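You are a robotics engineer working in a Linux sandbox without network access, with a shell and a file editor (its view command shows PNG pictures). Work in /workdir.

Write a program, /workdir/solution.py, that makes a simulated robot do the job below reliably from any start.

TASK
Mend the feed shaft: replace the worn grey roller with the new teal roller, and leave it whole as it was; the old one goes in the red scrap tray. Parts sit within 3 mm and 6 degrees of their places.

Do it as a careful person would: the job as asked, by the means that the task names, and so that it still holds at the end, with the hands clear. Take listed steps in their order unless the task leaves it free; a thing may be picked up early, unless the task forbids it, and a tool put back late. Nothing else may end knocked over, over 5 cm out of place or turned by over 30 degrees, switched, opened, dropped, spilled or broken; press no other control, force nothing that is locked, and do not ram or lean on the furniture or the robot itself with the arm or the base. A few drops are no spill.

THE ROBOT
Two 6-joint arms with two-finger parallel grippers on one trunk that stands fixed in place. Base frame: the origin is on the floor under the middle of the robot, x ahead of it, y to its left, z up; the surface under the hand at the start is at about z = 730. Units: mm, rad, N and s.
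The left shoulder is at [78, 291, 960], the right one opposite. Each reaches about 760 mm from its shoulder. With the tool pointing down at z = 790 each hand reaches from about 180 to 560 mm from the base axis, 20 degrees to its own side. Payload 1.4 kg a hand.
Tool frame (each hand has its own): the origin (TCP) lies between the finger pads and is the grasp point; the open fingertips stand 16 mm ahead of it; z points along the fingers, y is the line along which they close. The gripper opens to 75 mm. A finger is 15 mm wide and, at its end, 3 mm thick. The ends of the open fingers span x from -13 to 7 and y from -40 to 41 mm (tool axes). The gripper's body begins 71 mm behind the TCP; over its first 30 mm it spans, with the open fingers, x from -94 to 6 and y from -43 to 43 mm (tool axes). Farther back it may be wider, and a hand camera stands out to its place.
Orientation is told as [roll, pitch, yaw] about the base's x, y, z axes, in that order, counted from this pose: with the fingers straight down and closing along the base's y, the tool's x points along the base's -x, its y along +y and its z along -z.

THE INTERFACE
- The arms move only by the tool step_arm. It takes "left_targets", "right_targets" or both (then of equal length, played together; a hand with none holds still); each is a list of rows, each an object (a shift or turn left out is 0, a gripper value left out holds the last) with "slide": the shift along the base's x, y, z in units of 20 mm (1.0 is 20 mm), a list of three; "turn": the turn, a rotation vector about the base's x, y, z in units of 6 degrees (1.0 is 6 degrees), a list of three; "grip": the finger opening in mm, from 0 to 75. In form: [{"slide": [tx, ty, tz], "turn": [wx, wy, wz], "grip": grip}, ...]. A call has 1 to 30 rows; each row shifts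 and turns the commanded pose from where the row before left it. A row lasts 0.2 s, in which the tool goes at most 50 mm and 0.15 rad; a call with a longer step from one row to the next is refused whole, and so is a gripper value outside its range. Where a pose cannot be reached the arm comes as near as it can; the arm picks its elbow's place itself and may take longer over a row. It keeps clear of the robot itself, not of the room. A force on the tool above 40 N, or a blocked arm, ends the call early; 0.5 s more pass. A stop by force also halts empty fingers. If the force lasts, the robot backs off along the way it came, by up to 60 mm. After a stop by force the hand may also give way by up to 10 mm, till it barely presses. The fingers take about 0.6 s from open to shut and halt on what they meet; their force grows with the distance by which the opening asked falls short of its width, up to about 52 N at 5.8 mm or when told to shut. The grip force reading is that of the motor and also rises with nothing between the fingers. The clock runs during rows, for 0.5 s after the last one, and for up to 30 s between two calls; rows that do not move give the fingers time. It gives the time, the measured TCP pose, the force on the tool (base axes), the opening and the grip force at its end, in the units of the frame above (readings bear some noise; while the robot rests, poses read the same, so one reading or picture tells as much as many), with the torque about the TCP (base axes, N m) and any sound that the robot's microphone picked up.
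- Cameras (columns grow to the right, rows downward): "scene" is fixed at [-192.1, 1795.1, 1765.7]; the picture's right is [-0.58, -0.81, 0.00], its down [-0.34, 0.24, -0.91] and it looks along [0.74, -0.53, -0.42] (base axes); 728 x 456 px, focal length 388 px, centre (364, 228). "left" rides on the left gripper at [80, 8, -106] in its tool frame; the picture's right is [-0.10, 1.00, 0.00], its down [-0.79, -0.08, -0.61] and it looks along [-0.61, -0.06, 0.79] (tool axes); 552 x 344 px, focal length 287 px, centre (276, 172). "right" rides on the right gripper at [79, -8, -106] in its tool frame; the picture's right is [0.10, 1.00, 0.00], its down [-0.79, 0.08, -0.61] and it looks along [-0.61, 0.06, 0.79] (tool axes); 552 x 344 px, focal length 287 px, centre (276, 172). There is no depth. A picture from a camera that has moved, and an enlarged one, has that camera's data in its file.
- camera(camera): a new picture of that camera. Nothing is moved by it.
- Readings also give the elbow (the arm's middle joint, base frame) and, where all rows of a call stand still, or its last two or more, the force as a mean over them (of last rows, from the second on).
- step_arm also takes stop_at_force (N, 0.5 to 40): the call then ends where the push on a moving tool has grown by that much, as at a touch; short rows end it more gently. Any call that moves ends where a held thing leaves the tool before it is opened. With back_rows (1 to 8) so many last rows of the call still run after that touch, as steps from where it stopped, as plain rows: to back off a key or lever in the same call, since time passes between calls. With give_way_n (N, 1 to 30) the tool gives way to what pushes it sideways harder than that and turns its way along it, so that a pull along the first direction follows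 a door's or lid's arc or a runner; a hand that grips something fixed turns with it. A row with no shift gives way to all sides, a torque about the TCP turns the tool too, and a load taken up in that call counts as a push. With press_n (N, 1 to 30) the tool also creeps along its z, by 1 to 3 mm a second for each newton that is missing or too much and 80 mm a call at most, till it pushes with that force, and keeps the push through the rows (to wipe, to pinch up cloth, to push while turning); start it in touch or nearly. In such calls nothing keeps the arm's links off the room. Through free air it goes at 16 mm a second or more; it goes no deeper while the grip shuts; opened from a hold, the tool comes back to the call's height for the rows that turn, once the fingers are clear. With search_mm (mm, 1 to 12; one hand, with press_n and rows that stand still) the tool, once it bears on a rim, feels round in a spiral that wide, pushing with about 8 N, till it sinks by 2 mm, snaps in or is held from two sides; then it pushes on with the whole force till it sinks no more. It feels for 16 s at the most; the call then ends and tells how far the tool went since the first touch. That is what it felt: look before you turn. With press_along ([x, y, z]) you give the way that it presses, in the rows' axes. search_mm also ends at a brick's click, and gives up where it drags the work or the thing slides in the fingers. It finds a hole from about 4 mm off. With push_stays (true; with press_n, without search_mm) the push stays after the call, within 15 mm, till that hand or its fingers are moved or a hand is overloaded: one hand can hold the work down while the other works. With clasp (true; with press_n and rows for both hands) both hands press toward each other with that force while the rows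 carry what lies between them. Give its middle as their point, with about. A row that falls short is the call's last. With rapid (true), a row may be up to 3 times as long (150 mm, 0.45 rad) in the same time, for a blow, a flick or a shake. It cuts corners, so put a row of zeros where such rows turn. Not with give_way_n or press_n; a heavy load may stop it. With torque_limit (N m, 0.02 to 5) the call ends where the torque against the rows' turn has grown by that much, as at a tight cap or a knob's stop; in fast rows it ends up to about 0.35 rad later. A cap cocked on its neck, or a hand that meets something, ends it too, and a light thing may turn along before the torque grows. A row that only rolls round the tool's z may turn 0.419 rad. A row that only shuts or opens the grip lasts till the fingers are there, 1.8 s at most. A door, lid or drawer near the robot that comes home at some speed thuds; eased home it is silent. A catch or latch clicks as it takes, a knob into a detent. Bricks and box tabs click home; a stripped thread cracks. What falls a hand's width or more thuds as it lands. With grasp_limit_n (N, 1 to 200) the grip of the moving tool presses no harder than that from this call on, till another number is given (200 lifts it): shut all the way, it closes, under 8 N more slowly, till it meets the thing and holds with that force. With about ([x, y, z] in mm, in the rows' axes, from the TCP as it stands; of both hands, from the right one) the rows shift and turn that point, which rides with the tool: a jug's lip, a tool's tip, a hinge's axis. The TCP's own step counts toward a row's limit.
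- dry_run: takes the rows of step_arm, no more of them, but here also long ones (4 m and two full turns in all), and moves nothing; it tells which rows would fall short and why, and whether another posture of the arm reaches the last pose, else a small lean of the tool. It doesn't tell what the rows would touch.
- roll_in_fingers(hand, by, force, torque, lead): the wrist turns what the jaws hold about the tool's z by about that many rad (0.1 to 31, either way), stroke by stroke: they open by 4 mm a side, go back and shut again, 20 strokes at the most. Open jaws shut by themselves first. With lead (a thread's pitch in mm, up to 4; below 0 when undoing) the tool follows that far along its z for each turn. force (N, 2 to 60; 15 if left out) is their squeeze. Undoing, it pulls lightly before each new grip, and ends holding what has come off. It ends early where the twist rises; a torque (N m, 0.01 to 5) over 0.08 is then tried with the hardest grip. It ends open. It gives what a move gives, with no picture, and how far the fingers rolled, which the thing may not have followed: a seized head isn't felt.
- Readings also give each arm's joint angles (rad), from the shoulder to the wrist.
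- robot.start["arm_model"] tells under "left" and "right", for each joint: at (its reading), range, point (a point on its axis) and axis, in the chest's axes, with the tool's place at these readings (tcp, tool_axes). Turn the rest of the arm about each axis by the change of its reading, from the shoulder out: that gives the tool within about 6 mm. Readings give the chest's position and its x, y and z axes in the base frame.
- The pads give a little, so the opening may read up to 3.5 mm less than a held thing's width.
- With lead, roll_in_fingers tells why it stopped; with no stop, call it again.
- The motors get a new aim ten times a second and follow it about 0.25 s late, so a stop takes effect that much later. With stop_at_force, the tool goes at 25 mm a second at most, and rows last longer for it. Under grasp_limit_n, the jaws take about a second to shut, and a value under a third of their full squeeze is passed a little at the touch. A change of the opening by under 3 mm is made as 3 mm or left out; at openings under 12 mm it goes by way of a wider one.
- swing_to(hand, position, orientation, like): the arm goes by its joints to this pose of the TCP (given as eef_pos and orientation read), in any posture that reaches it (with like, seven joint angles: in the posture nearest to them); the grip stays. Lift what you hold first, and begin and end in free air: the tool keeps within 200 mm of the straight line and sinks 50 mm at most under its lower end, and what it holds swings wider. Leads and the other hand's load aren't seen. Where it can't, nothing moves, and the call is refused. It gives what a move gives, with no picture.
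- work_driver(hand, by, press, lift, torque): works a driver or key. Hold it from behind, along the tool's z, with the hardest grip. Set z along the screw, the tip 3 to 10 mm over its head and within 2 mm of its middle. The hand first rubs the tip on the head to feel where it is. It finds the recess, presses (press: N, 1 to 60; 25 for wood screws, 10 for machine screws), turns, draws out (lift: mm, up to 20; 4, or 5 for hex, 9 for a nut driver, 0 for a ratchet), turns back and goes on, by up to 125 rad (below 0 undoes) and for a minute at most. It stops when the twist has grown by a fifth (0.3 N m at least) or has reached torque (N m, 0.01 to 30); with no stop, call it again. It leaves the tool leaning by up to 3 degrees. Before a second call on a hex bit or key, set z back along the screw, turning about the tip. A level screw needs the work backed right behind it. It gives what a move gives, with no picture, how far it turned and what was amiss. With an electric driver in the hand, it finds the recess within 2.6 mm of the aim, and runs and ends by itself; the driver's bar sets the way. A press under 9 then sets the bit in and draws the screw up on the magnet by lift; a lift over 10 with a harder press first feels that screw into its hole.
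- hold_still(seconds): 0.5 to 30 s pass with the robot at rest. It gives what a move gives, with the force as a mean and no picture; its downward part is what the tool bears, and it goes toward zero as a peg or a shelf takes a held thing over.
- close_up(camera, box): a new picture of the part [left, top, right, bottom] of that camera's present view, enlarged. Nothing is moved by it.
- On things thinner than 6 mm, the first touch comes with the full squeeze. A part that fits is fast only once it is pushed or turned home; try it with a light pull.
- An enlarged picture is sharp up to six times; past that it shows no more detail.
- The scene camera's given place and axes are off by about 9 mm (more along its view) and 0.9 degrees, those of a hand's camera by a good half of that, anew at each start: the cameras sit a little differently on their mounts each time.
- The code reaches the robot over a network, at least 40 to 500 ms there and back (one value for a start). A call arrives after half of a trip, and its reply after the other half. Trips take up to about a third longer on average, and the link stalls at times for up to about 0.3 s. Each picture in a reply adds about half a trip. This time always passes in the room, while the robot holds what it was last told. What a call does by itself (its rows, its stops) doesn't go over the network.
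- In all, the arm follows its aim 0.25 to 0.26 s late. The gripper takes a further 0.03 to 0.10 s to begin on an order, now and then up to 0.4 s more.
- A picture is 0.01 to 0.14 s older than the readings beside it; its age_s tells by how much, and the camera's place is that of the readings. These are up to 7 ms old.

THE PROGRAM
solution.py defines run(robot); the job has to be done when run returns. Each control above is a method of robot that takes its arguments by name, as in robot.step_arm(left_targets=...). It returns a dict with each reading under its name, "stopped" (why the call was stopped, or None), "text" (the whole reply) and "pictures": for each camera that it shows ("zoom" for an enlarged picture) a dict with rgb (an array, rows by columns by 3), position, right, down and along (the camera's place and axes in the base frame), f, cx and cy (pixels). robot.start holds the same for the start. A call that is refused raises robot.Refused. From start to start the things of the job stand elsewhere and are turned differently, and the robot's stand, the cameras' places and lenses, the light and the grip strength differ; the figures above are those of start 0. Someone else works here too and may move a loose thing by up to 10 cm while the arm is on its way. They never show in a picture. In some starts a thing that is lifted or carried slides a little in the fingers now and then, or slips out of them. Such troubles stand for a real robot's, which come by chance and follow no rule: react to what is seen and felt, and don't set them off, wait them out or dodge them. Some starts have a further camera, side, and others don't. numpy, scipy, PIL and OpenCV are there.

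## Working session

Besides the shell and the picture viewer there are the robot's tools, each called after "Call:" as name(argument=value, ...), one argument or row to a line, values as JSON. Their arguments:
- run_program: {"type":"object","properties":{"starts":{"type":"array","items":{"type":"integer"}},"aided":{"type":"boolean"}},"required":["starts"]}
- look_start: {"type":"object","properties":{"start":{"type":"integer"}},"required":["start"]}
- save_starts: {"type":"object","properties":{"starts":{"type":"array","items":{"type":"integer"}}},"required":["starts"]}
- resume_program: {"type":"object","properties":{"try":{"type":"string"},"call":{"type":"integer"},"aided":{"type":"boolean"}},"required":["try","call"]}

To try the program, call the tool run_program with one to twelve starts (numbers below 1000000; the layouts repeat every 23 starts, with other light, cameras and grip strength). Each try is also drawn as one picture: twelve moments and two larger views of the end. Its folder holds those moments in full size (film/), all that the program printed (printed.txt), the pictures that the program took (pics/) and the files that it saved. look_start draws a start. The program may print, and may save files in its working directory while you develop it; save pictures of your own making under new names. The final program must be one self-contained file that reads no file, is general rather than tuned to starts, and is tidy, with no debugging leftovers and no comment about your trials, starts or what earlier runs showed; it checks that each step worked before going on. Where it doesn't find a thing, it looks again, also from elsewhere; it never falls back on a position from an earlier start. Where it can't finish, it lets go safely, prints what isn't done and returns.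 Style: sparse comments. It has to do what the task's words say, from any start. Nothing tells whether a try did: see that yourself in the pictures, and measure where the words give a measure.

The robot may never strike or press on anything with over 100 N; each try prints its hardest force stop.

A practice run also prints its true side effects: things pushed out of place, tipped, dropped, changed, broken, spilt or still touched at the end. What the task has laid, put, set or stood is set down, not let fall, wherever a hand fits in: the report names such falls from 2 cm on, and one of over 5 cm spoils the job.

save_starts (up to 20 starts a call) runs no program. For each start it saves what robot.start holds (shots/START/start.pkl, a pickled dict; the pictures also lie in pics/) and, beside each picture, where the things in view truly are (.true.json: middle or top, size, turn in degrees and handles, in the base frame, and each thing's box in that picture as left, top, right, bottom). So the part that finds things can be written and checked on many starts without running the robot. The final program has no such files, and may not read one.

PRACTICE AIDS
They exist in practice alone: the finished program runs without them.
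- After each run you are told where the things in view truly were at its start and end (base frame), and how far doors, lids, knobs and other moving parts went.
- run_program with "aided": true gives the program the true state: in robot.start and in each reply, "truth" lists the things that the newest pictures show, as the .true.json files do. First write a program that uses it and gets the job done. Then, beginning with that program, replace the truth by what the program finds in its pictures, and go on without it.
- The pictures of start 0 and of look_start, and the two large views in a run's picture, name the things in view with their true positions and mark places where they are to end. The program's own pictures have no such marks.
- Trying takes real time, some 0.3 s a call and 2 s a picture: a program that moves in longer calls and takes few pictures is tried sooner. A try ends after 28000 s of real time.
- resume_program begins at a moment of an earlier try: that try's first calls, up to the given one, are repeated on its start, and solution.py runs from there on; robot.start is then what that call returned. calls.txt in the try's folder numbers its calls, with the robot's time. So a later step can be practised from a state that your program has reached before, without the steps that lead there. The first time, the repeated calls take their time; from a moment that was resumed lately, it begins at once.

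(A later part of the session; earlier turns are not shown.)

```bash
cd /workdir && cat src/d_hand.py src/e_cell.py
```

```text
Shot = namedtuple("Shot", "picture camera read q gap beside")


class Hand:
    def __init__(self, robot, side):
        start = robot.start
        self.robot, self.side, self.other = robot, side, None
        self.arm = Arm(start["arm_model"][side], Pose(start["chest position"], np.array(start["chest axes"]).T))
        self.shoulder = self.arm.points[0]
        self.offsets, self.lag, self.mount = np.zeros(6), np.zeros(6), Pose()
        self.note(start)
        self.command = self.read
        self.whole = self.load = self.held = None
        self.heard, self.blocked = "", False
        self.home = Pose([260, np.sign(self.shoulder[1]) * 340, TABLE + 230], attitude(0, rad(10)))

    def note(self, reply):
        side = self.side
        turn = Rotation.from_euler("xyz", reply[side + "_orientation"]).as_matrix()
        self.read = Pose(reply[side + "_eef_pos"], turn @ attitude(0, 0))
        self.q = np.array(reply[side + "_joint angles"])[JOINTS]
        self.gap, self.squeeze = reply[side + "_finger_gap"], reply[side + "_finger_force"]
        self.force = np.array(reply[side + "_ft_force"])

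    def drift(self, q):
        """What takes the tool's pose as read to its pose in the world."""
        return self.arm.forward(q + self.offsets)[0] * self.arm.forward(q)[0].inv

    @property
    def pose(self):
        return self.drift(self.q) * self.read

    @property
    def lost_load(self):
        return self.load and self.gap < 6

    def yaw_to(self, point):
        return bearing((point - self.shoulder).T)

    def aim(self, goal, push=(0, 0, 0)):
        """The command that holds the tool at goal while it pushes with that force."""
        q = self.q + self.arm.inverse(goal)[0] - self.arm.inverse(self.pose)[0]
        tool, jacobian = self.arm.forward(q)
        bent = self.arm.forward(q + jacobian[:3].T @ push / 1000 / JOINT_STIFFNESS)[0]
        wanted = bent * tool.inv * self.drift(q).inv * goal
        return Pose(wanted.p + self.lag[:3], spin(self.lag[3:]) @ wanted.R)

    def play(self, rows, **options):
        """Runs the rows and tells whether all of them were carried out."""
        for first in range(0, len(rows), 30):
            try:
                reply = self.robot.step_arm(**{self.side + "_targets": rows[first:first + 30]}, **options)
            except self.robot.Refused as refusal:
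                self.rebase()
                raise Trouble(f"a move was refused: {refusal}") from None
            self.note(reply)
            self.other.note(reply)
            self.heard = reply["text"].partition("heard:")[2].partition("\n")[0]
            self.blocked = bool(reply["stopped"])
            done = not self.blocked and "out of reach" not in reply["text"]
            if not done:
                self.rebase()
            if self.lost_load:
                raise Trouble(f"the {self.load.name} slipped out of the {self.side} hand")
            if not done:
                return False
        return True

    def rebase(self):
        self.command = Pose(self.read.p + self.lag[:3], spin(self.lag[3:]) @ self.read.R)

    def move(self, *goals, step=40, push=(0, 0, 0), learn=0.4, rest=1, **options):
        """Goes through the goals by at most step a row; learn is the share of the final miss to allow for later."""
        rows = []
        for goal in goals:
            command = self.aim(goal, push)
            shift, turn = command.p - self.command.p, spin_of(command.R @ self.command.R.T)
            count = int(max(norm(shift) / step, norm(turn) / 0.12)) + 1
            rows += [{"slide": (shift / count / 20).tolist(), "turn": (turn / count / rad(6)).tolist()}] * count
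            self.command = command
        done = self.play(rows + [{}] * rest, **options)
        if done:
            lag = np.r_[self.command.p - self.read.p, spin_of(self.command.R @ self.read.R.T)]
            self.lag += learn * (lag - self.lag)
        return done

    def raised(self, pose, height):
        """The pose lifted to a height, with the fingers leaning out or in as far as the reach demands."""
        hinge = heading(self.yaw_to(pose.p) - np.pi / 2)
        place = pose.p + UP * max(height - pose.p[2], 0)
        poses = [Pose(place, spin(hinge * lean) @ pose.R) for lean in rad([0, 12, -15, 24, -30, 40, -45])]
        return next((pose for pose in poses if self.arm.reaches(pose, 0.06)), poses[0])

    def travel(self, goal, alone=True):
        """Goes up, across above everything on the table, and down to the goal; alone, the other hand makes room."""
        if alone:
            self.other.withdraw()
        for _ in range(2):
            here = self.pose
            height = max(TABLE + 185, min(here.p[2], goal.p[2]))
            first, last = self.raised(here, height), self.raised(goal, height)
            route = [first, self.raised(first.toward(last, 0.5), height), last] * (not alike(here, goal, 60, 0.3))
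            if self.move(*route, goal) or alike(self.pose, goal, 15, 0.1):
                return
            if self.blocked:
                break
        self.arm.missed = self.arm.missed[-3:] + [goal]
        raise Trouble(f"the {self.side} hand didn't get where it should")

    def withdraw(self):
        if norm(self.pose.p - self.home.p) > 30:
            self.travel(self.home, alone=False)

    def viewpoints(self, point, distance, turn):
        """Poses from which the camera sees a point clear of the fingers."""
        for share, pitch in product((1, 0.5, 0), rad([15, 25, 5, -5, 35, -15])):
            pose = looking_at(point, distance, self.yaw_to(point) + share * turn, pitch, rad(22))
            if self.arm.reaches(pose):
                yield pose

    def approach(self, goal, back, within=1.4, tries=3):
        """Comes to the goal the same way at each try, so that the joints' friction can be allowed for."""
        for _ in range(tries):
            self.move(goal + back, step=15, learn=0, rest=0)
            self.move(goal, step=4, learn=0.7)
            if norm(self.pose.p - goal.p) < within:
                return

    def feel_down(self, force, depth=0, **options):
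        """Lets the load sink as far as it goes under a light push."""
        self.play([{}] * min(3 + int(depth / 2.5), 30), press_n=force, press_along=[0, 0, -1], **options)
        self.rebase()

    def grip(self, opening, force=200):
        self.load = None
        self.play([{"grip": float(opening)}, {}, {}], grasp_limit_n=force)

    def close_on(self, part, place, width):
        self.grip(0)
        if not min(width, part.body.radius + part.body.flat) - 4.5 < self.gap < 2 * part.body.radius + 2:
            self.grip(min(width + 20, 75))
            raise Trouble(f"the fingers missed the {part.name}")
        self.load, self.held = part, self.pose.inv * place

    def carrying(self, place):
        """The tool pose that brings the load to a place."""
        return place * self.held.inv

    def touch_down(self, goal):
        """Lowers the load till it bears on something, and tells how far above the goal that was."""
        for force in (4, 6, 9):
            self.move(goal - 8 * UP, step=2, learn=0, rest=0, stop_at_force=force)
            if self.pose.p[2] - goal.p[2] < 3:
                break
        return self.pose.p[2] - goal.p[2]

    def slide(self, goal):
        """Moves the load along the shaft, easing it free where it binds."""
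        way = unit(goal.p - self.pose.p)
        self.move(goal + way * min(5 - norm(goal.p - self.pose.p), 0), step=3, learn=0, rest=0)
        for attempt in range(6):
            if self.move(goal, step=5, learn=0, stop_at_force=6 + attempt):
                return
            here = goal - way * (norm(goal.p - self.pose.p) + 2)
            self.rock(here, way, rad(3))
        raise Trouble(f"the {self.load.name} sticks on the shaft")

    def rock(self, tool, axis, angle, **options):
        """Turns the load to and fro about its middle."""
        middle = (tool * self.held).p
        turns = [Pose(middle, spin(axis * angle * k)) * Pose(-middle) for k in (0, 1, -1, 0)]
        self.move(*[turn * tool for turn in turns], step=2, learn=0, **options)

    def shoot(self, point=None, span=None):
        """A picture, enlarged to span millimetres from top to bottom round the point if one is given."""
        if point is None:
            self.whole = self.framed(self.robot.camera(camera=self.side)["pictures"][self.side])
            return self.whole
        whole = self.view(self.whole._replace(read=self.read, q=self.q), bare=True)
        half = whole.size / 2 * np.clip(span / whole.grain(point) / whole.size[1], 1 / 6, 1)
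        middle = np.clip(whole.project(point), half, whole.size - half)
        box = np.round(np.r_[middle - half, middle + half]).astype(int).tolist()
        return self.framed(self.robot.close_up(camera=self.side, box=box)["pictures"]["zoom"])

    def framed(self, picture):
        axes = Rotation.from_matrix(np.array([picture[k] for k in ("right", "down", "along")]).T).as_matrix()
        return Shot(picture, self.read.inv * Pose(picture["position"], axes), self.read, self.q, self.gap,
                    (self.other.read, self.other.q, self.other.gap))

    def view(self, shot, bare=False):
        tool = self.drift(shot.q) * shot.read
        read, q, gap = shot.beside
        blocks = [] if bare else gripper_blocks(tool, shot.gap)[1:] + gripper_blocks(self.other.drift(q) * read, gap)
        return View(shot.picture, tool * self.mount * shot.camera, blocks)

    def look(self, point=None, span=None):
        return self.view(self.shoot(point, span))

    def calibrate_mount(self, shots):
        """Finds where the camera truly sits from the outline of the fingers."""
        views = [View(shot.picture, shot.camera) for shot in shots]
        shape = partial(finger_outline, shots[0].gap)
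        shifts = grid((14, 0.7), (14, 0.7), (18, 2)) @ views[0].camera.R.T
        widest = sorted(views, key=lambda view: view.focal)[:3]
        start = Pose(shifts[sum(match(view, shape, Pose(), shifts) for view in widest).argmax()])
        found = fit(views, shape, start, (5, 5, 0.006, 0.006), (4, 3, 2, 2))
        self.mount = found.pose.inv
        return found.quality


def calibrate_joints(hands, sightings, guess):
    """Finds the joint offsets that make all sightings (hand, shot, stand in tool axes) agree on one upright stand."""
    def misses(x):
        for hand, offsets in zip(hands, x[2:].reshape(-1, 6)):
            hand.offsets = offsets.copy()
        middle = np.r_[x[:2], TABLE + 60]
        seen = [hand.drift(shot.q) * shot.read * stand for hand, shot, stand in sightings]
        return np.concatenate([np.r_[pose(60 * UP) - middle, 150 * pose.axis[:2]] for pose in seen] + [x[2:] / 0.05])

    start = np.r_[guess[:2], np.zeros(6 * len(hands))]
    best = least_squares(misses, start, loss="soft_l1", f_scale=1.5, x_scale=np.r_[1, 1, [0.003] * 6 * len(hands)]).x
    return np.r_[best[:2], TABLE], np.median(np.abs(misses(best)))
class Cell:
    """What is known of the table, and the ways to find it out."""

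    def __init__(self, robot):
        self.hands = self.left, self.right = Hand(robot, "left"), Hand(robot, "right")
        self.left.other, self.right.other = self.right, self.left
        self.stand = self.tray = self.table = None
        self.stack = [WORN] + MENDED[1:]
        self.places, self.last_seen = {}, {}
        self.setbacks = 0

    @property
    def variation(self):
        """From -1 to 1, another after each setback, so that a second look is from elsewhere."""
        return np.sin(2.4 * self.setbacks)

    def seat(self, part, height=None):
        return self.stand * Pose(UP * (part.seat if height is None else height))

    def scan(self):
        """Pictures of the whole table, as (hand, shot)."""
        scans = []
        for hand in self.hands:
            side = np.sign(hand.shoulder[1])
            for yaw, pitch in ((15, 3), (25, 28), (-15, 20)):
                place = [290, side * (190 + 50 * self.variation), TABLE + 260]
                hand.travel(Pose(place, attitude(rad(-side * yaw), rad(pitch))))
                scans.append((hand, hand.shoot()))
        return scans

    def past_stand(self, view):
        """The view, told that the stand hides what lies behind it."""
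        view.blocks.append(ConvexHull(grid((22, 22), (22, 22), (68, 68)) + self.stand.p + 68 * UP).equations)
        return view

    def survey(self):
        scans = self.scan()
        middle, reach = np.array([500, 0, TABLE]), (210, 360)
        for place in search([hand.view(shot) for hand, shot in scans], unkeyed(assembly(self.stack)), middle, reach):
            sightings = self.calibrate(place)
            if sightings:
                break
        else:
            raise Trouble("the feed shaft wasn't found")
        close = [hand.view(shot) for hand, shot, _ in sightings]
        self.turn_stand(close, [hand.drift(shot.q) * shot.read * stand for hand, shot, stand in sightings])
        views = [self.past_stand(hand.view(shot)) for hand, shot in scans]
        self.table = TableMap(views + [self.past_stand(view) for view in close], self.stand)
        self.tray = self.tray_in(views, middle)
        for point in self.candidates(views, NEW)[:1]:
            self.last_seen[NEW] = point

    def calibrate(self, place):
        """Looks at the stand from several sides and calibrates both arms on it."""
        shape, sightings = unkeyed(assembly(self.stack)), []
        for hand in self.hands:
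            shots, stand = [], Pose(place)
            for pitch, turn, back, height in ((8, 0, 130, 170), (29, 29, 110, 120), (46, 0, 130, 90),
                                              (29, -29, 110, 120), (29, 0, 90, 130)):
                yaw = hand.yaw_to(stand.p) + rad(turn + 10 * self.variation)
                goal = Pose(stand.p + height * UP - back * heading(yaw), attitude(yaw, rad(pitch)))
                if not hand.arm.reaches(goal, 0.05):
                    continue
                hand.move(goal) if shots else hand.travel(goal)
                shot = hand.shoot(stand(60 * UP), 210)
                found = track(hand.view(shot), shape, stand, 25 if shots else 55, (30, 30, 0.1, 0.01), 0.06)
                if found:
                    shots.append(shot)
                    stand = found
                elif not shots:
                    break
            if len(shots) < 3:
                return None
            hand.calibrate_mount(shots)
            for shot in shots:
                found = track(hand.view(shot), shape, stand, 25, (30, 30, 0.1, 0.01), 0.06)
                sightings += [(hand, shot, shot.read.inv * found)] if found else []
        place, error = calibrate_joints(self.hands, sightings, place)
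        if error > 1.5:
            raise Trouble("the views of the shaft don't agree")
        self.stand = Pose(place)
        return sightings

    def turn_stand(self, views, poses):
        """Finds which way the shaft's flat faces from the flat of the roller on it."""
        shape = assembly(self.stack)
        poses = [Pose(pose.p, swing(UP, pose.axis)) for pose in poses]
        turn = best_turn(views, [s if s.radius > s.flat > 5 else s._replace(edges="") for s in shape], poses)
        fits = [fit([view], shape, pose * upright(UP * 0, turn), (3, 3, 0.02, 0.2)) for view, pose in zip(views, poses)]
        self.stand = upright(self.stand.p, turn + np.median([wrap(found.pose.yaw - turn) for found in fits]))

    def unknown_ground(self, points):
        """Which points are over something other than table, board or tray that may be tall, being far enough off."""
        room, board = self.table.at(points)
        far = norm(points[:, :2]) > norm(self.stand.p[:2]) - 20
        return far & (room < 4) & (board < -24) & ~self.over_tray(points, 40)

    def over_tray(self, points, margin):
        return np.zeros(len(points), bool) if self.tray is None else norm((points - self.tray)[:, :2]) < 60 + margin

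    def clear_above(self, points):
        return not (self.unknown_ground(points) & (points[:, 2] < TABLE + 285)).any()

    def face(self, hand, point, turn=0.0, distance=330):
        """Brings the hand's camera to bear on a point from above, if it can."""
        for away in (distance, 410, 490):
            for pose in hand.viewpoints(point, away, rad(turn + 12 * self.variation)):
                if self.clear_above(pose(gripper_points(75))):
                    hand.travel(pose)
                    return True
        return False

    def sight_stand(self, hand):
        """Updates the stand's pose from a new picture, which it returns."""
        view = hand.look(self.stand(62 * UP), 175)
        found = track(view, assembly(self.stack), upright([*self.stand.p[:2], TABLE], self.stand.yaw), 10,
                      (5, 3, 0.01, 0.001))
        if not found:
            raise Trouble("the shaft isn't where it was")
        self.stand = found
        return view

    def seated(self, view, part):
        solids = [solid for solid in part.solids if solid.edges != "o"]
        found = fit([view], solids, hunt(view, solids, self.seat(part), 2), (0.5, 1.5, 0.001, 0.05))
        near = norm(found.pose.p - self.seat(part).p) < 4
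        return near and found.quality > 0.4 and colour_share(view, solids, found.pose)[0] > 0.5

    def find_stand(self):
        """Finds the stand again, and whether a missing part has come down its shaft."""
        hand, shape, old = self.left, unkeyed(assembly(self.stack)), np.r_[self.stand.p[:2], TABLE]
        views, poses = [], []
        for turn in (25, -25):
            self.face(hand, self.stand(70 * UP), turn, 290)
            places = [self.stand.p] if poses else [old] + search([hand.look()], shape, old, (120, 120), 2)
            for place in places:
                view = hand.look(place + 62 * UP, 190)
                found = track(view, shape, upright(place, self.stand.yaw), 12, (10, 2, 0.01, 0.001))
                if found:
                    self.stand, views, poses = found, views + [view], poses + [found]
                    break
        if not poses:
            raise Trouble("the feed shaft wasn't found again")
        if self.stack and norm(self.stand.p - old) > 8:
            self.turn_stand(views, poses)
        for part in [WORN] + MENDED:
            if self.is_lost(part) and part.seat == MENDED[len(self.stack) % 5].seat and self.seated(views[-1], part):
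                self.stack.append(part)

    def is_lost(self, part):
        return part not in [*self.stack, *self.places, self.left.load, self.right.load]

    @staticmethod
    def tray_in(views, near):
        """The middle of the scrap tray, from the view that shows it most completely."""
        best = (0.35, None)
        for view in views:
            pixels = blob(view, "red", near)
            if pixels is not None:
                points = view.at_height(pixels, TABLE + 20)[:, :2].astype(np.float32)
                centre, sides, _ = cv2.minAreaRect(points)
                best = min(best, (np.abs(np.array(sides) / 128 - 1).max(), np.r_[centre, TABLE + 4]), key=lambda b: b[0])
        return best[1]

    def find_tray(self, hand):
        tray = self.tray
        for _ in range(3):
            if tray is None:
                tray = self.tray_in([owner.view(shot) for owner, shot in self.scan()], self.stand.p)
            if tray is not None and self.face(hand, tray, distance=380):
                expected, tray = tray, self.tray_in([hand.look()], tray)
                if tray is not None and norm(tray - expected) < 25:
                    self.tray = tray
                    return
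        raise Trouble("the scrap tray wasn't found")

    def candidates(self, views, part):
        """Where the part may lie, the likeliest first."""
        cells = (grid((270, 3), (570, 3), (0, 1)) + [470, 0, TABLE]).reshape(181, -1, 3)
        weights = 1.0 * (norm(cells - self.stand.p) > (30 if part.colour in HUES else 50))
        weights *= np.min([norm((cells - hand.shoulder)[..., :2]) for hand in self.hands], 0) < 690
        for other, place in self.places.items():
            weights *= norm((cells - place(other.middle))[..., :2]) > other.body.radius + 8
        if part in self.last_seen:
            weights /= 1 + (norm((cells - self.last_seen[part])[..., :2]) / 130) ** 2
        return likely_places(views, part, cells + (part.middle + 2 * UP), weights)

    def inspect(self, part, point):
        """Notes the part's pose if two views show it near the point."""
        views = []
        for hand in sorted(self.hands, key=lambda hand: norm(hand.shoulder - point)):
            for turn in (-30, 30):
                if len(views) < 2 and self.face(hand, point, turn):
                    view = self.past_stand(hand.look(point, 110))
                    views += [view] if view.shows(point[None])[0] else []
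        found = recognise(views, part, point) if len(views) == 2 else None
        if found is None or not -12 < (found(part.corners)[:, 2] - TABLE).min() < 26:
            return False
        if part.keyed and not part.flatted and found.axis[2] > 0.9:
            view = hand.look(found(part.middle), 50)
            found = track(view, unkeyed(part.solids), found, 5, (3, 1, 0.001, 0.001)) or found
            found = found * upright(0 * UP, best_turn([view], part.solids, [found]))
        self.places[part] = found
        return True

    def find(self, part):
        """Looks for a part where it was last seen, then all over the table."""
        if part in self.last_seen and self.inspect(part, self.last_seen[part]):
            return
        views = [self.past_stand(hand.view(shot)) for hand, shot in self.scan()]
        if not any(self.inspect(part, point) for point in self.candidates(views, part)):
            raise Trouble(f"the {part.name} wasn't found")

    def lose(self, part, point):
        self.places.pop(part, None)
        self.last_seen[part] = np.r_[point[:2], TABLE + 4] + part.middle
```

```bash
cd /workdir && cat src/f_plan.py
```

```text
OPENING = 20  # how much wider than a part the fingers open

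# the tool's pose in the part's frame, the part's width there, and a penalty for being off square
Grasp = namedtuple("Grasp", "tool width skew")


def grasps(part):
    """The ways of holding an upright part by its sides."""
    radius, flat = part.body.radius, part.body.flat

    def grasp(yaw, width, centre=0.0, skew=0.0):
        return Grasp(tip_at([centre, 0, part.hold] - 3 * heading(yaw), yaw, part.pitch), width, skew)

    if not part.flatted:
        return [grasp(yaw, 2 * radius) for yaw in rad(np.arange(0, 360, 10))]
    return ([grasp(rad(end + skew), 2 * radius, skew=rad(abs(skew)) / 4)
             for end in (0, 180) for skew in (-22, -11, 0, 11, 22)]
            + [grasp(rad(yaw), radius + flat, (flat - radius) / 2) for yaw in (-90, 90)])


def loose_grasps(part, place):
    """The ways of taking a part by its sides however it lies, with the fingertips just clear of the surface."""
    floor = place(part.corners)[:, 2].min()
    lean = bearing(place.axis if abs(place.axis[2]) < 0.99 else place.R[:, 0])
    for yaw, pitch in product(lean + rad(np.arange(0, 360, 10)), rad([52, 45, 36, 25, 10, -10, -25])):
        axes = attitude(yaw, pitch)
        across = axes[:, 1] @ place.R
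        if abs(across[2]) < 0.1:
            extent = section(part.body)[0] @ across
            middle = place(across * (extent.max() + extent.min()) / 2 + UP * (part.body.low + part.body.high) / 2)
            tool = Pose(middle - 9 * axes[:, 2], axes)
            tool += UP * max(floor + 2.5 - tool([TIP, TIP * [-1, 1, 1]])[:, 2].min(), 0)
            on_corner = part.flatted and 0.38 < abs(across[0]) < 0.99
            yield Grasp(place.inv * tool, np.ptp(extent), 3 * abs(across[2]) + 0.6 * on_corner)


def release_pitches(part, held):
    """Tool pitches at which to let go of a part, as (cost, pitch): where it ends upright, or else on its side."""
    level = np.arctan2(-held.axis[0], -held.axis[2])
    ends = [(0, level, 25)] + [(0, level + np.pi, 25)] * part.reversible
    options = set()
    for cost, best, leeway in ends + [(2, level + k * np.pi / 2, 7 if part is GEAR else 18) for k in (-1, 1)]:
        for low, high in ((-38, 56), (-32, 50), (-26, 44), (-20, 38)):
            pitch = np.clip(wrap(best), rad(low), rad(high))
            if abs(wrap(best) - pitch) < rad(leeway):
                options.add((cost + 2 * abs(wrap(best) - pitch), pitch))
    return sorted(options)


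def facing(tool):
    """The yaw of a tool pose."""
    return bearing(tool.R[:, 1]) - np.pi / 2


def strain(hand, tool, lean=0.0):
    """How far a tool pose is turned from the arm's easiest yaw."""
    return abs(wrap(facing(tool) - hand.yaw_to(tool.p) - lean))


def stretch(hand, points):
    """How far points lie outside the arm's comfortable range."""
    return np.maximum(np.abs(norm((points - hand.shoulder)[..., :2]) - 440) - 90, 0) / 100


def settled(part, axes):
    """How a part comes to rest when it is let go so turned."""
    if part.reversible and axes[2, 2] < 0:
        axes = axes * [1, -1, -1]
    return swing(axes[:, 2], UP) @ axes if axes[2, 2] > 0.7 else axes


def stands(place):
    return place.axis[2] > np.cos(rad(8))


class Planner(Cell):
    def touches(self, points, margin, part=None):
        """Which points come within a margin of the loose things other than a part."""
        hit = self.over_tray(points, 8 + margin) & (points[:, 2] < TABLE + 38) & (part is not WORN)
        for other, place in self.places.items():
            if other is not part:
                near = norm((points - place(other.middle))[:, :2]) < other.body.radius + margin
                hit |= near & (points[:, 2] < place(other.corners)[:, 2].max() + 4 + margin)
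        return hit

    def fits(self, hand, tool, gap, part, landing=False):
        """Whether the hand can come down to a pose without touching anything but the part; a landing needs more room."""
        if strain(hand, tool) > rad(80) or norm((tool.p - hand.other.home.p)[:2]) < 225:
            return False
        points, margin = tool(gripper_points(round(gap))), max(7 - 2 * self.setbacks, 1) + 5 * landing
        height = points[:, 2] - TABLE
        apart = norm((points - self.stand.p)[:, :2]) - margin
        hit = (height < -4) | (apart < 22) & (height < 140 + margin) | (apart < 46) & (height < 20 + margin)
        hit |= self.touches(points, margin, part) & ~(self.over_tray(points, -12) & self.over_tray(tool.p[None], -12))
        if landing:
            room, board = self.table.at(points)
            hit |= (room < 4) & (height < np.where(board > -24, BOARD, 38)) | self.unknown_ground(points)
        else:
            hit |= self.unknown_ground(points) & (norm(points[:, :2]) > norm(tool.p[:2]) + 70)
        return (not hit.any() and hand.arm.reaches(tool, 0.14 if landing else 0.1)
                and hand.arm.reaches(tool + 60 * UP, 0.09 if landing else 0.05))

    def spots(self, part):
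        """Free places on the table or the board, the handiest first."""
        spots = self.stand.p + grid((260, 14), (420, 14), (0, 1))
        room, board = self.table.at(spots)
        spots[:, 2] = TABLE + BOARD * (board > 0)
        room, apart = np.maximum(room, board - 4), norm(spots - self.stand.p)
        good = (room > part.body.radius + 16) & (apart > 88) & ~self.over_tray(spots, 35)
        good &= (norm(spots[:, :2]) < norm(self.stand.p[:2]) + 40) | (board > 0)
        for other, place in self.places.items():
            if other is not part:
                good &= norm((spots - place(other.middle))[:, :2]) > max(56 - 4 * self.setbacks, 44)
        cost = apart - 3 * np.minimum(room, 55) + 0.3 * np.abs(norm((spots - self.left.shoulder)[:, :2]) - 450)
        return spots[good][np.argsort(cost[good])]

    def landings(self, hand, part, held, gap, pitch, spots):
        """Poses at which the hand, so pitched, can let go of a part that sits thus in its fingers."""
        options = sorted(product(range(len(spots)), range(-60, 61, 10)), key=lambda pair: pair[0] + pair[1] ** 2 / 50)
        for index, turn in options:
            spot = spots[index]
            place = part.resting(spot, attitude(hand.yaw_to(spot) + rad(turn), pitch) @ held.R)
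            if self.fits(hand, place * held.inv, gap + OPENING, part, landing=len(spots) > 1):
                yield place

    def shaft_grasps(self, part, hands):
        """The hands and grasps that suit a part on the shaft, the easiest first."""
        options = []
        for hand, grasp in product(hands, grasps(part)):
            lean = -np.sign(hand.shoulder[1]) * rad(10 + 15 * self.variation)
            options.append((strain(hand, self.seat(part) * grasp.tool, lean) + grasp.skew, hand, grasp))
        for cost, hand, grasp in sorted(options, key=lambda option: option[0]):
            tools = [self.seat(part, height) * grasp.tool for height in (part.seat, SHAFT_TOP + 30)]
            tools.append(tools[0] - 50 * heading(facing(tools[0])))
            if cost < rad(52) and all(hand.arm.reaches(tool) for tool in tools):
                yield hand, grasp

    def suiting(self, part):
        """The hands and grasps with which a part may go on to where it belongs."""
        if part is WORN:
            return [(self.left, grasp) for grasp in grasps(part)]
        return list(self.shaft_grasps(part, self.hands if part is NEW else [self.left]))

    def taker(self, part, place, suiting, limit=70):
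        """The first of these hands and grasps that can take the part where it stands, and the part's pose."""
        options = [(hand, grasp, place) for hand, grasp in suiting if stands(place)]
        if not part.keyed:
            options = [(hand, grasp, upright(place.p, hand.yaw_to(place.p) + rad(turn) - facing(grasp.tool)))
                       for hand, grasp, _ in options[:1] for turn in sorted(range(-70, 71, 10), key=abs)]
        for most, (hand, grasp, place) in product((40, limit), options):
            tool = place * grasp.tool
            if strain(hand, tool) < rad(most) and self.fits(hand, tool, grasp.width + OPENING, part):
                return hand, grasp, place
        return None

    def next_effort(self, part, axes, suiting, spots, yaws):
        """How awkward the next grasp is after letting go at each spot and yaw; axes is the part's turn at yaw zero."""
        if axes[2, 2] > 0.7:
            ways = [(hand, facing(Pose(R=axes) * grasp.tool), grasp.skew) for hand, grasp in suiting]
        else:
            ways = [(hand, bearing(-end * axes[:, 2]), 0) for hand in self.hands for end in (1, -1)[:1 + part.reversible]]
        weight = part.keyed or axes[2, 2] <= 0.7
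        return np.min([weight * wrap(yaws + yaw - hand.yaw_to(spots)[:, None]) ** 2 + skew + stretch(hand, spots)[:, None]
                       for hand, yaw, skew in ways], 0)

    def relays(self, part, suiting):
        """Ways to move a part as (cost, hand, grasp, spot, tool yaw and pitch at which to let go)."""
        source, spots, turns = self.places[part], self.spots(part), rad(np.arange(-70, 71, 10))
        spots = np.vstack([spots[:30:2], spots[30::5]])
        crowding = np.linspace(0, 0.4, len(spots))
        for hand, grasp in product(self.hands, loose_grasps(part, source)):
            tool, yaws = source * grasp.tool, hand.yaw_to(spots)[:, None] + turns
            if self.fits(hand, tool, grasp.width + OPENING, part):
                effort = 0.5 * strain(hand, tool) ** 2 + grasp.skew + 0.2 * abs(tool.axis[2] + 0.8) + stretch(hand, tool.p)
                for cost, pitch in release_pitches(part, grasp.tool.inv):
                    costs = self.next_effort(part, settled(part, attitude(0, pitch) @ grasp.tool.inv.R), suiting, spots, yaws)
                    costs += cost + effort + 0.5 * turns ** 2 + (crowding + stretch(hand, spots))[:, None]
                    for index in np.argsort(costs.min(1))[:12]:
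                        yield costs[index].min(), hand, grasp, spots[index], yaws[index, costs[index].argmin()], pitch

    def plan_relay(self, part):
        """A hand, grasp and landing that leave a part readier to be taken where it belongs."""
        suiting, plans = self.suiting(part), []
        for _, hand, grasp, spot, yaw, pitch in sorted(self.relays(part, suiting), key=lambda relay: relay[0]):
            place = part.resting(spot, attitude(yaw, pitch) @ grasp.tool.inv.R)
            if self.fits(hand, place * grasp.tool, grasp.width + OPENING, part, landing=True):
                plans.append((hand, grasp, place))
                rest = part.resting(spot, settled(part, place.R))
                if not stands(rest) or self.taker(part, rest, suiting, 55):
                    return plans[-1]
                if len(plans) > 40:
                    break
        if not plans:
            raise Trouble(f"the {part.name} is out of reach")
        return plans[0]

    def holding_pose(self, hand):
        """Where the hand's shut fingertips press on the stand's foot from the side."""
        for turn, pitch in product((0, 12, -10, 24, 36), (55, 45)):
            yaw = hand.yaw_to(self.stand.p) + rad(turn)
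            axes = attitude(yaw, rad(pitch), rad(-90))
            tool = Pose(self.stand.p + (BASE_TOP + 2) * UP - 19 * heading(yaw) - 16 * axes[:, 2], axes)
            if hand.arm.reaches(tool, 0.05) and not self.touches((tool - 12 * heading(yaw))(gripper_points(0)), 8).any():
                return tool
        raise Trouble("the stand can't be held down")

    def lookout(self, hand, tools, gap):
        """A pose from which the other hand sees the shaft's tip from the side, clear of this one at these poses."""
        taken = KDTree(np.vstack([tool(gripper_points(round(gap))) for tool in tools]))
        for distance, spread, pitch in product((310, 350, 400), (75, 65, 85, 55, 100, 45), (28, 22, 38, 14)):
            yaw = facing(tools[0]) + np.sign(hand.shoulder[1]) * rad(spread)
            pose = looking_at(self.stand.p + 75 * UP, distance, yaw, rad(pitch), rad(42))
            points = pose(gripper_points(75))
            if taken.query(points)[0].min() > 25 and self.clear_above(points) and hand.other.arm.reaches(pose, 0.05):
                return pose
        return None
```

```bash
cd /workdir && cat src/g_job.py
```

```text
class Job(Planner):
    def __init__(self, robot):
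        super().__init__(robot)
        self.cap_fast, self.presses, self.watched = True, 0, False

    @staticmethod
    def fit_load(hand, view, start):
        """The load may slide between the pads; it is taken to have swung there only where that is plain."""
        spread = (3, 3, 0.001, 0.03 if hand.load.flatted else 0.001)
        steady = fit([view], hand.load.solids, start, spread)
        swung = fit([view], hand.load.solids, steady.pose, spread, hinge=hand.pose.R[:, 1])
        plain = norm(swung.pose.axis - steady.pose.axis) > rad(4) and swung.quality > steady.quality + 0.08
        return swung if plain else steady

    def see_load(self, hand):
        """Measures how the load sits in the fingers."""
        part, tool = hand.load, hand.pose
        view = hand.look((tool * hand.held)(part.middle), 80)
        found = self.fit_load(hand, view, hunt(view, part.solids, tool * hand.held, 3))
        if found.quality < 0.6:
            shifts = grid((20, 1), (0.7, 0.7), (20, 1)) @ tool.R.T
            for turn in rad(sorted(range(-40, 41, 8), key=abs)):
                pose = tool * Pose(TIP / 2, spin([0, turn, 0])) * Pose(-TIP / 2) * hand.held
                other = self.fit_load(hand, view, pose + shifts[match(view, part.solids, pose, shifts).argmax()])
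                if other.quality > found.quality + 0.1 and colour_share(view, part.solids, other.pose)[0] > 0.5:
                    found = other
        if found.quality > 0.45:
            hand.held = tool.inv * found.pose

    def sight(self, hand, part):
        """Updates the pose of a loose part from close by, and tells whether it is still there."""
        place = self.places[part]
        view = hand.look(place(part.middle), 100)
        turn = 0.1 if part.flatted or abs(place.axis[2]) < 0.9 else 0.001
        found = track(view, part.solids, place, 22, (8, 1.5, 0.002, turn))
        if found and (part is not GEAR or norm(found.p - place.p) < 8):
            self.places[part] = found
        else:
            self.lose(part, (found or place)(part.middle))
        return part in self.places

    def pick(self, hand, part, grasp):
        hand.grip(grasp.width + OPENING)
        hand.travel(self.places[part] * grasp.tool + 45 * UP)
        if not self.sight(hand, part):
            raise Trouble(f"the {part.name} isn't where it was")
        place = self.places[part]
        tool = place * grasp.tool
        self.lose(part, place(part.middle))
        hand.move(tool + 32 * UP, step=12)
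        hand.approach(tool, 10 * UP)
        hand.close_on(part, place, grasp.width)
        hand.move(tool + 40 * UP, step=12)
        self.see_load(hand)

    def lower(self, hand, place, clearance):
        """Lowers the load from a clearance above the place, and lets go once it bears on something."""
        part, axes = hand.load, hand.carrying(place).R
        spot = np.r_[place(part.middle)[:2], place(part.corners)[:, 2].min()]
        hand.travel(hand.carrying(place) + (clearance + 20) * UP)
        self.see_load(hand)
        if not stands(place):
            place = part.resting(spot, axes @ hand.held.R)
        hand.move(hand.carrying(place) + clearance * UP, step=5)
        if hand.touch_down(hand.carrying(place)) > 14:
            raise Trouble(f"something is in the way of the {part.name}")
        self.places[part] = Pose((hand.pose * hand.held).p, place.R)
        hand.grip(hand.gap + OPENING)
        hand.move(hand.pose + 48 * UP, step=15)

    def set_down(self, hand, place):
        part = hand.load
        self.lower(hand, place, 12)
        if not (stands(place) and self.sight(hand, part)):
            self.lose(part, place(part.middle))
            self.find(part)

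    def park(self, hand):
        part = hand.load
        for _, pitch in release_pitches(part, hand.held) + [(0, rad(25))]:
            for place in self.landings(hand, part, hand.held, hand.gap, pitch, self.spots(part)):
                return self.set_down(hand, place)
        raise Trouble(f"there is no room for the {part.name}")

    def fetch(self, part):
        """Picks a part up in a way that suits where it belongs, standing it elsewhere first if need be."""
        for _ in range(5):
            taker = self.taker(part, self.places[part], self.suiting(part))
            if taker:
                hand, grasp, self.places[part] = taker
                self.pick(hand, part, grasp)
                return hand
            hand, grasp, place = self.plan_relay(part)
            self.pick(hand, part, grasp)
            self.set_down(hand, place)
        raise Trouble(f"the {part.name} can't be taken the right way round")

    def hold_stand(self, hand):
        """Brings the shut fingertips onto the stand's foot and returns their pose."""
        tool = self.holding_pose(hand)
        way = heading(bearing(tool.axis))
        hand.grip(0)
        hand.travel(tool + (90 * UP - 60 * way), alone=False)
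        hand.approach(tool + 3 * UP, 8 * UP - 12 * way, 2)
        for force in (5, 15):
            hand.move(tool, push=-force * UP, step=5, learn=0)
        return tool

    def free_stand(self, hand, tool):
        way = heading(bearing(tool.axis))
        hand.move(tool + 3 * UP, step=5)
        hand.move(tool + (10 * UP - 15 * way), tool + (90 * UP - 90 * way))
        hand.grip(75)
        hand.withdraw()

    def pull_cap(self, hand, holding):
        tool = hand.pose
        for force in range(4, 56, 3):
            if force % 9 == 4 and hand.other.force[2] < 28:
                hand.other.move(holding, push=-(24 + force / 2) * UP, step=5, learn=0)
            hand.move(tool + force / 6 * UP, push=force * UP, step=3, learn=0, rest=2)
            if hand.pose.p[2] - tool.p[2] > 12:
                self.cap_fast = False
                return
        raise Trouble("the cap doesn't come off")

    def take_off(self, part):
        """Lifts the topmost part off the shaft with the left hand."""
        hand, grasp = next(self.shaft_grasps(part, [self.left]), (None, None))
        if hand is None:
            raise Trouble("the shaft is out of reach")
        hand.grip(grasp.width + OPENING)
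        tool = self.seat(part) * grasp.tool
        hand.travel(tool - 50 * heading(facing(tool)))
        self.sight_stand(hand)
        holding = self.hold_stand(hand.other) if part is CAP else None
        if holding:
            self.sight_stand(hand)
        tool = self.seat(part) * grasp.tool
        hand.approach(tool, -12 * heading(facing(tool)))
        hand.close_on(part, self.seat(part), grasp.width)
        self.stack.pop()
        if holding:
            self.pull_cap(hand, holding)
        else:
            hand.slide(hand.carrying(self.seat(part, SHAFT_TOP + 12)))
        hand.move(hand.carrying(self.seat(part, SHAFT_TOP + 35)), step=10)
        if holding:
            self.free_stand(hand.other, holding)
        return hand

    def scrap(self, hand):
        self.find_tray(hand)
        self.see_load(hand)
        for _, pitch in release_pitches(WORN, hand.held):
            for place in self.landings(hand, WORN, hand.held, hand.gap, pitch, [self.tray]):
                self.lower(hand, place, 34)
                return self.find_tray(hand)
        raise Trouble("the tray is out of reach")

    @property
    def scrapped(self):
        return (WORN in self.places and self.tray is not None
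                and norm((self.places[WORN](WORN.middle) - self.tray)[:2]) < 50)

    def load_on_stand(self, hand):
        return self.stand.inv * hand.pose * hand.held

    def gauge(self, hand):
        """Measures where the load is beside the shaft's tip, with both cameras."""
        part, place = hand.load, hand.pose * hand.held
        views = [hand.look(place.p - 20 * UP, 150)] + ([hand.other.look(self.stand(75 * UP), 175)] if self.watched else [])
        for view in views:
            view.blocks.append(ConvexHull(place(part.corners)).equations)
            shape = assembly(self.stack)
            found = fit([view], shape, hunt(view, shape, self.stand, 6), (2, 1, 0.004, 0.002), prior=self.stand)
            if found.quality < 0.3:
                raise Trouble("the shaft isn't where it was")
            view.blocks.pop()
            view.camera = self.stand * found.pose.inv * view.camera
        found = fit(views, part.solids, hunt(views[0], part.solids, place, 5), (3, 3, 0.001, 0.001), (8, 6, 4, 3, 2.5))
        hand.held = hand.pose.inv * found.pose

    def align(self, hand, turn):
        part = hand.load
        hand.move(hand.carrying(self.seat(part, SHAFT_TOP + 14) * upright(0 * UP, turn)), step=5)
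        self.see_load(hand)
        hand.move(hand.carrying(self.seat(part, SHAFT_TOP + 9) * upright(0 * UP, turn)), step=4)
        self.gauge(hand)
        for _ in range(4):
            hand.approach(hand.carrying(self.seat(part, SHAFT_TOP + 4) * upright(0 * UP, turn)), 8 * UP, tries=1)
            self.gauge(hand)
            off = self.load_on_stand(hand)
            if norm(off.p[:2]) < 1.7 and norm(off.axis[:2]) < 0.035:
                return

    def thread(self, hand):
        """Brings the load's bore over the shaft's tip and feels it on."""
        part = hand.load
        for turn in (0, 0, 9, -9, 18, -18) if part.keyed else (0, 0, 0):
            self.align(hand, rad(turn))
            hand.feel_down(5, search_mm=3.5)
            if self.load_on_stand(hand).p[2] < SHAFT_TOP - 4:
                return
        raise Trouble(f"the {part.name} doesn't go onto the shaft")

    def leave_on_shaft(self, hand):
        """Lowers a threaded load to its seat, lets go and backs away."""
        part = hand.load
        self.cap_fast |= part is CAP and "snap" in hand.heard
        for attempt in range(4):
            depth = self.load_on_stand(hand).p[2] - part.seat
            if depth < 3:
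                break
            if attempt:
                hand.rock(hand.pose + 2 * UP, UP, rad(3))
            hand.feel_down(5 + 2 * attempt, depth)
        self.stack.append(part)
        hand.grip(hand.gap + OPENING)
        hand.move(hand.pose + (3 * UP - 50 * heading(facing(hand.pose))), step=15)

    def put_on(self, hand):
        part = hand.load
        tools = [hand.carrying(self.seat(part, height)) for height in (SHAFT_TOP + 20, SHAFT_TOP, part.seat)]
        lookout = self.lookout(hand, tools, hand.gap + OPENING)
        self.watched = lookout is not None
        if not self.watched and self.face(hand, self.stand(40 * UP)):
            self.sight_stand(hand)
        hand.travel(tools[0] + 8 * UP)
        if self.watched:
            hand.other.grip(75)
            hand.other.travel(lookout, alone=False)
            self.sight_stand(hand.other)
        self.thread(hand)
        self.leave_on_shaft(hand)
        if not self.seated(self.sight_stand(hand), part):
            self.lose(self.stack.pop(), self.stand.p)
            raise Trouble(f"the {part.name} isn't on its seat")

    def press_cap(self, hand):
        """Pushes on the cap with the shut fingertips till it snaps home."""
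        yaw, top = hand.yaw_to(self.stand.p), (CAP.seat + CAP.length + 2) * UP
        pitch = next((pitch for pitch in rad([15, 22, 30]) if hand.arm.reaches(tip_at(self.stand(top + 50 * UP), yaw, pitch))),
                     rad(36))
        hand.travel(tip_at(self.stand(top + 25 * UP), yaw, pitch) - 25 * heading(yaw))
        hand.grip(0)
        self.sight_stand(hand)
        tool = tip_at(self.stand(top), yaw, pitch) - heading(yaw)
        hand.approach(tool + 3 * UP, 9 * UP)
        self.presses += 1
        for force in range(4, 50, 5):
            pushing = hand.move(tool - force / 8 * UP, push=-force * UP, step=3, learn=0, rest=2)
            self.cap_fast = "snap" in hand.heard
            if self.cap_fast or not pushing or hand.pose.p[2] < tool.p[2] - 16:
                break
        hand.move(tool + 2 * UP, tool + 25 * UP, step=5)
        hand.grip(75)
        if not self.cap_fast:
            raise Trouble("the cap hasn't snapped home")

    def retreat(self, hand):
        """Gets the hand clear of whatever it was at; a load on the shaft stays there."""
        if hand.lost_load:
            self.lose(hand.load, hand.pose.p)
            hand.load = None
        if hand.load and norm(self.load_on_stand(hand).p[:2]) < 8 and self.load_on_stand(hand).p[2] < SHAFT_TOP - 3:
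            self.leave_on_shaft(hand)
        tool = hand.pose
        if not hand.load and self.stand and norm((tool.p - self.stand.p)[:2]) < 45 and tool.p[2] < TABLE + 145:
            hand.move(tool + 4 * UP, tool + (10 * UP - 60 * unit(tool.axis * [1, 1, 0])), step=8, learn=0)
        hand.move(hand.pose + UP * max(TABLE + 185 - hand.pose.p[2], 0), step=15, learn=0)
        if not hand.load:
            hand.grip(75)

    def recover(self):
        for hand in self.hands:
            self.retreat(hand)
        if self.table:
            self.find_stand()
            for hand in self.hands:
                if hand.load:
                    self.park(hand)

    def step(self):
        """Does the next thing, and tells whether the job is done."""
        if not self.table:
            self.survey()
        elif lost := [part for part in [WORN] + MENDED if self.is_lost(part)]:
            self.find(lost[0])
        elif WORN in self.stack[-1:]:
            self.scrap(self.take_off(WORN))
        elif WORN in self.stack:
            self.park(self.take_off(self.stack[-1]))
        elif not self.scrapped:
            self.scrap(self.fetch(WORN))
        elif self.stack != MENDED:
            self.put_on(self.fetch(MENDED[len(self.stack)]))
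        elif not self.cap_fast and self.presses == 2:
            self.presses = 0
            self.park(self.take_off(CAP))
        elif not self.cap_fast:
            self.press_cap(self.left)
        else:
            return self.check()
        return False

    def check(self):
        """A last look at the shaft and the tray."""
        self.find_stand()
        tray = self.tray
        self.find_tray(self.left)
        if norm(self.tray - tray) > 15:
            self.lose(WORN, self.tray)
        return self.scrapped

    def left_undone(self):
        if not self.scrapped:
            yield "the worn roller isn't in the scrap tray"
        for part in MENDED:
            if part not in self.stack:
                yield f"the {part.name} isn't on the shaft"
        if CAP in self.stack and not self.cap_fast:
            yield "the cap isn't pressed home"

    def work(self):
        troubled = False
        while self.setbacks < 12:
            try:
                if troubled:
                    self.recover()
                troubled = False
                if self.step():
                    return
            except Trouble as trouble:
                print("Setback:", trouble)
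                self.setbacks += 1
                troubled = True

    def finish(self):
        """Puts down whatever is still held and takes the hands clear."""
        for action, hand in product((self.retreat, self.park, Hand.withdraw), self.hands):
            try:
                if hand.load or action != self.park:
                    action(hand)
            except Trouble as trouble:
                print("Setback:", trouble)


def run(robot):
    job = Job(robot)
    job.work()
    job.finish()
    undone = list(job.left_undone())
    print("Not done: " + "; ".join(undone) if undone else "Done: the shaft is mended and the worn roller scrapped.")
```

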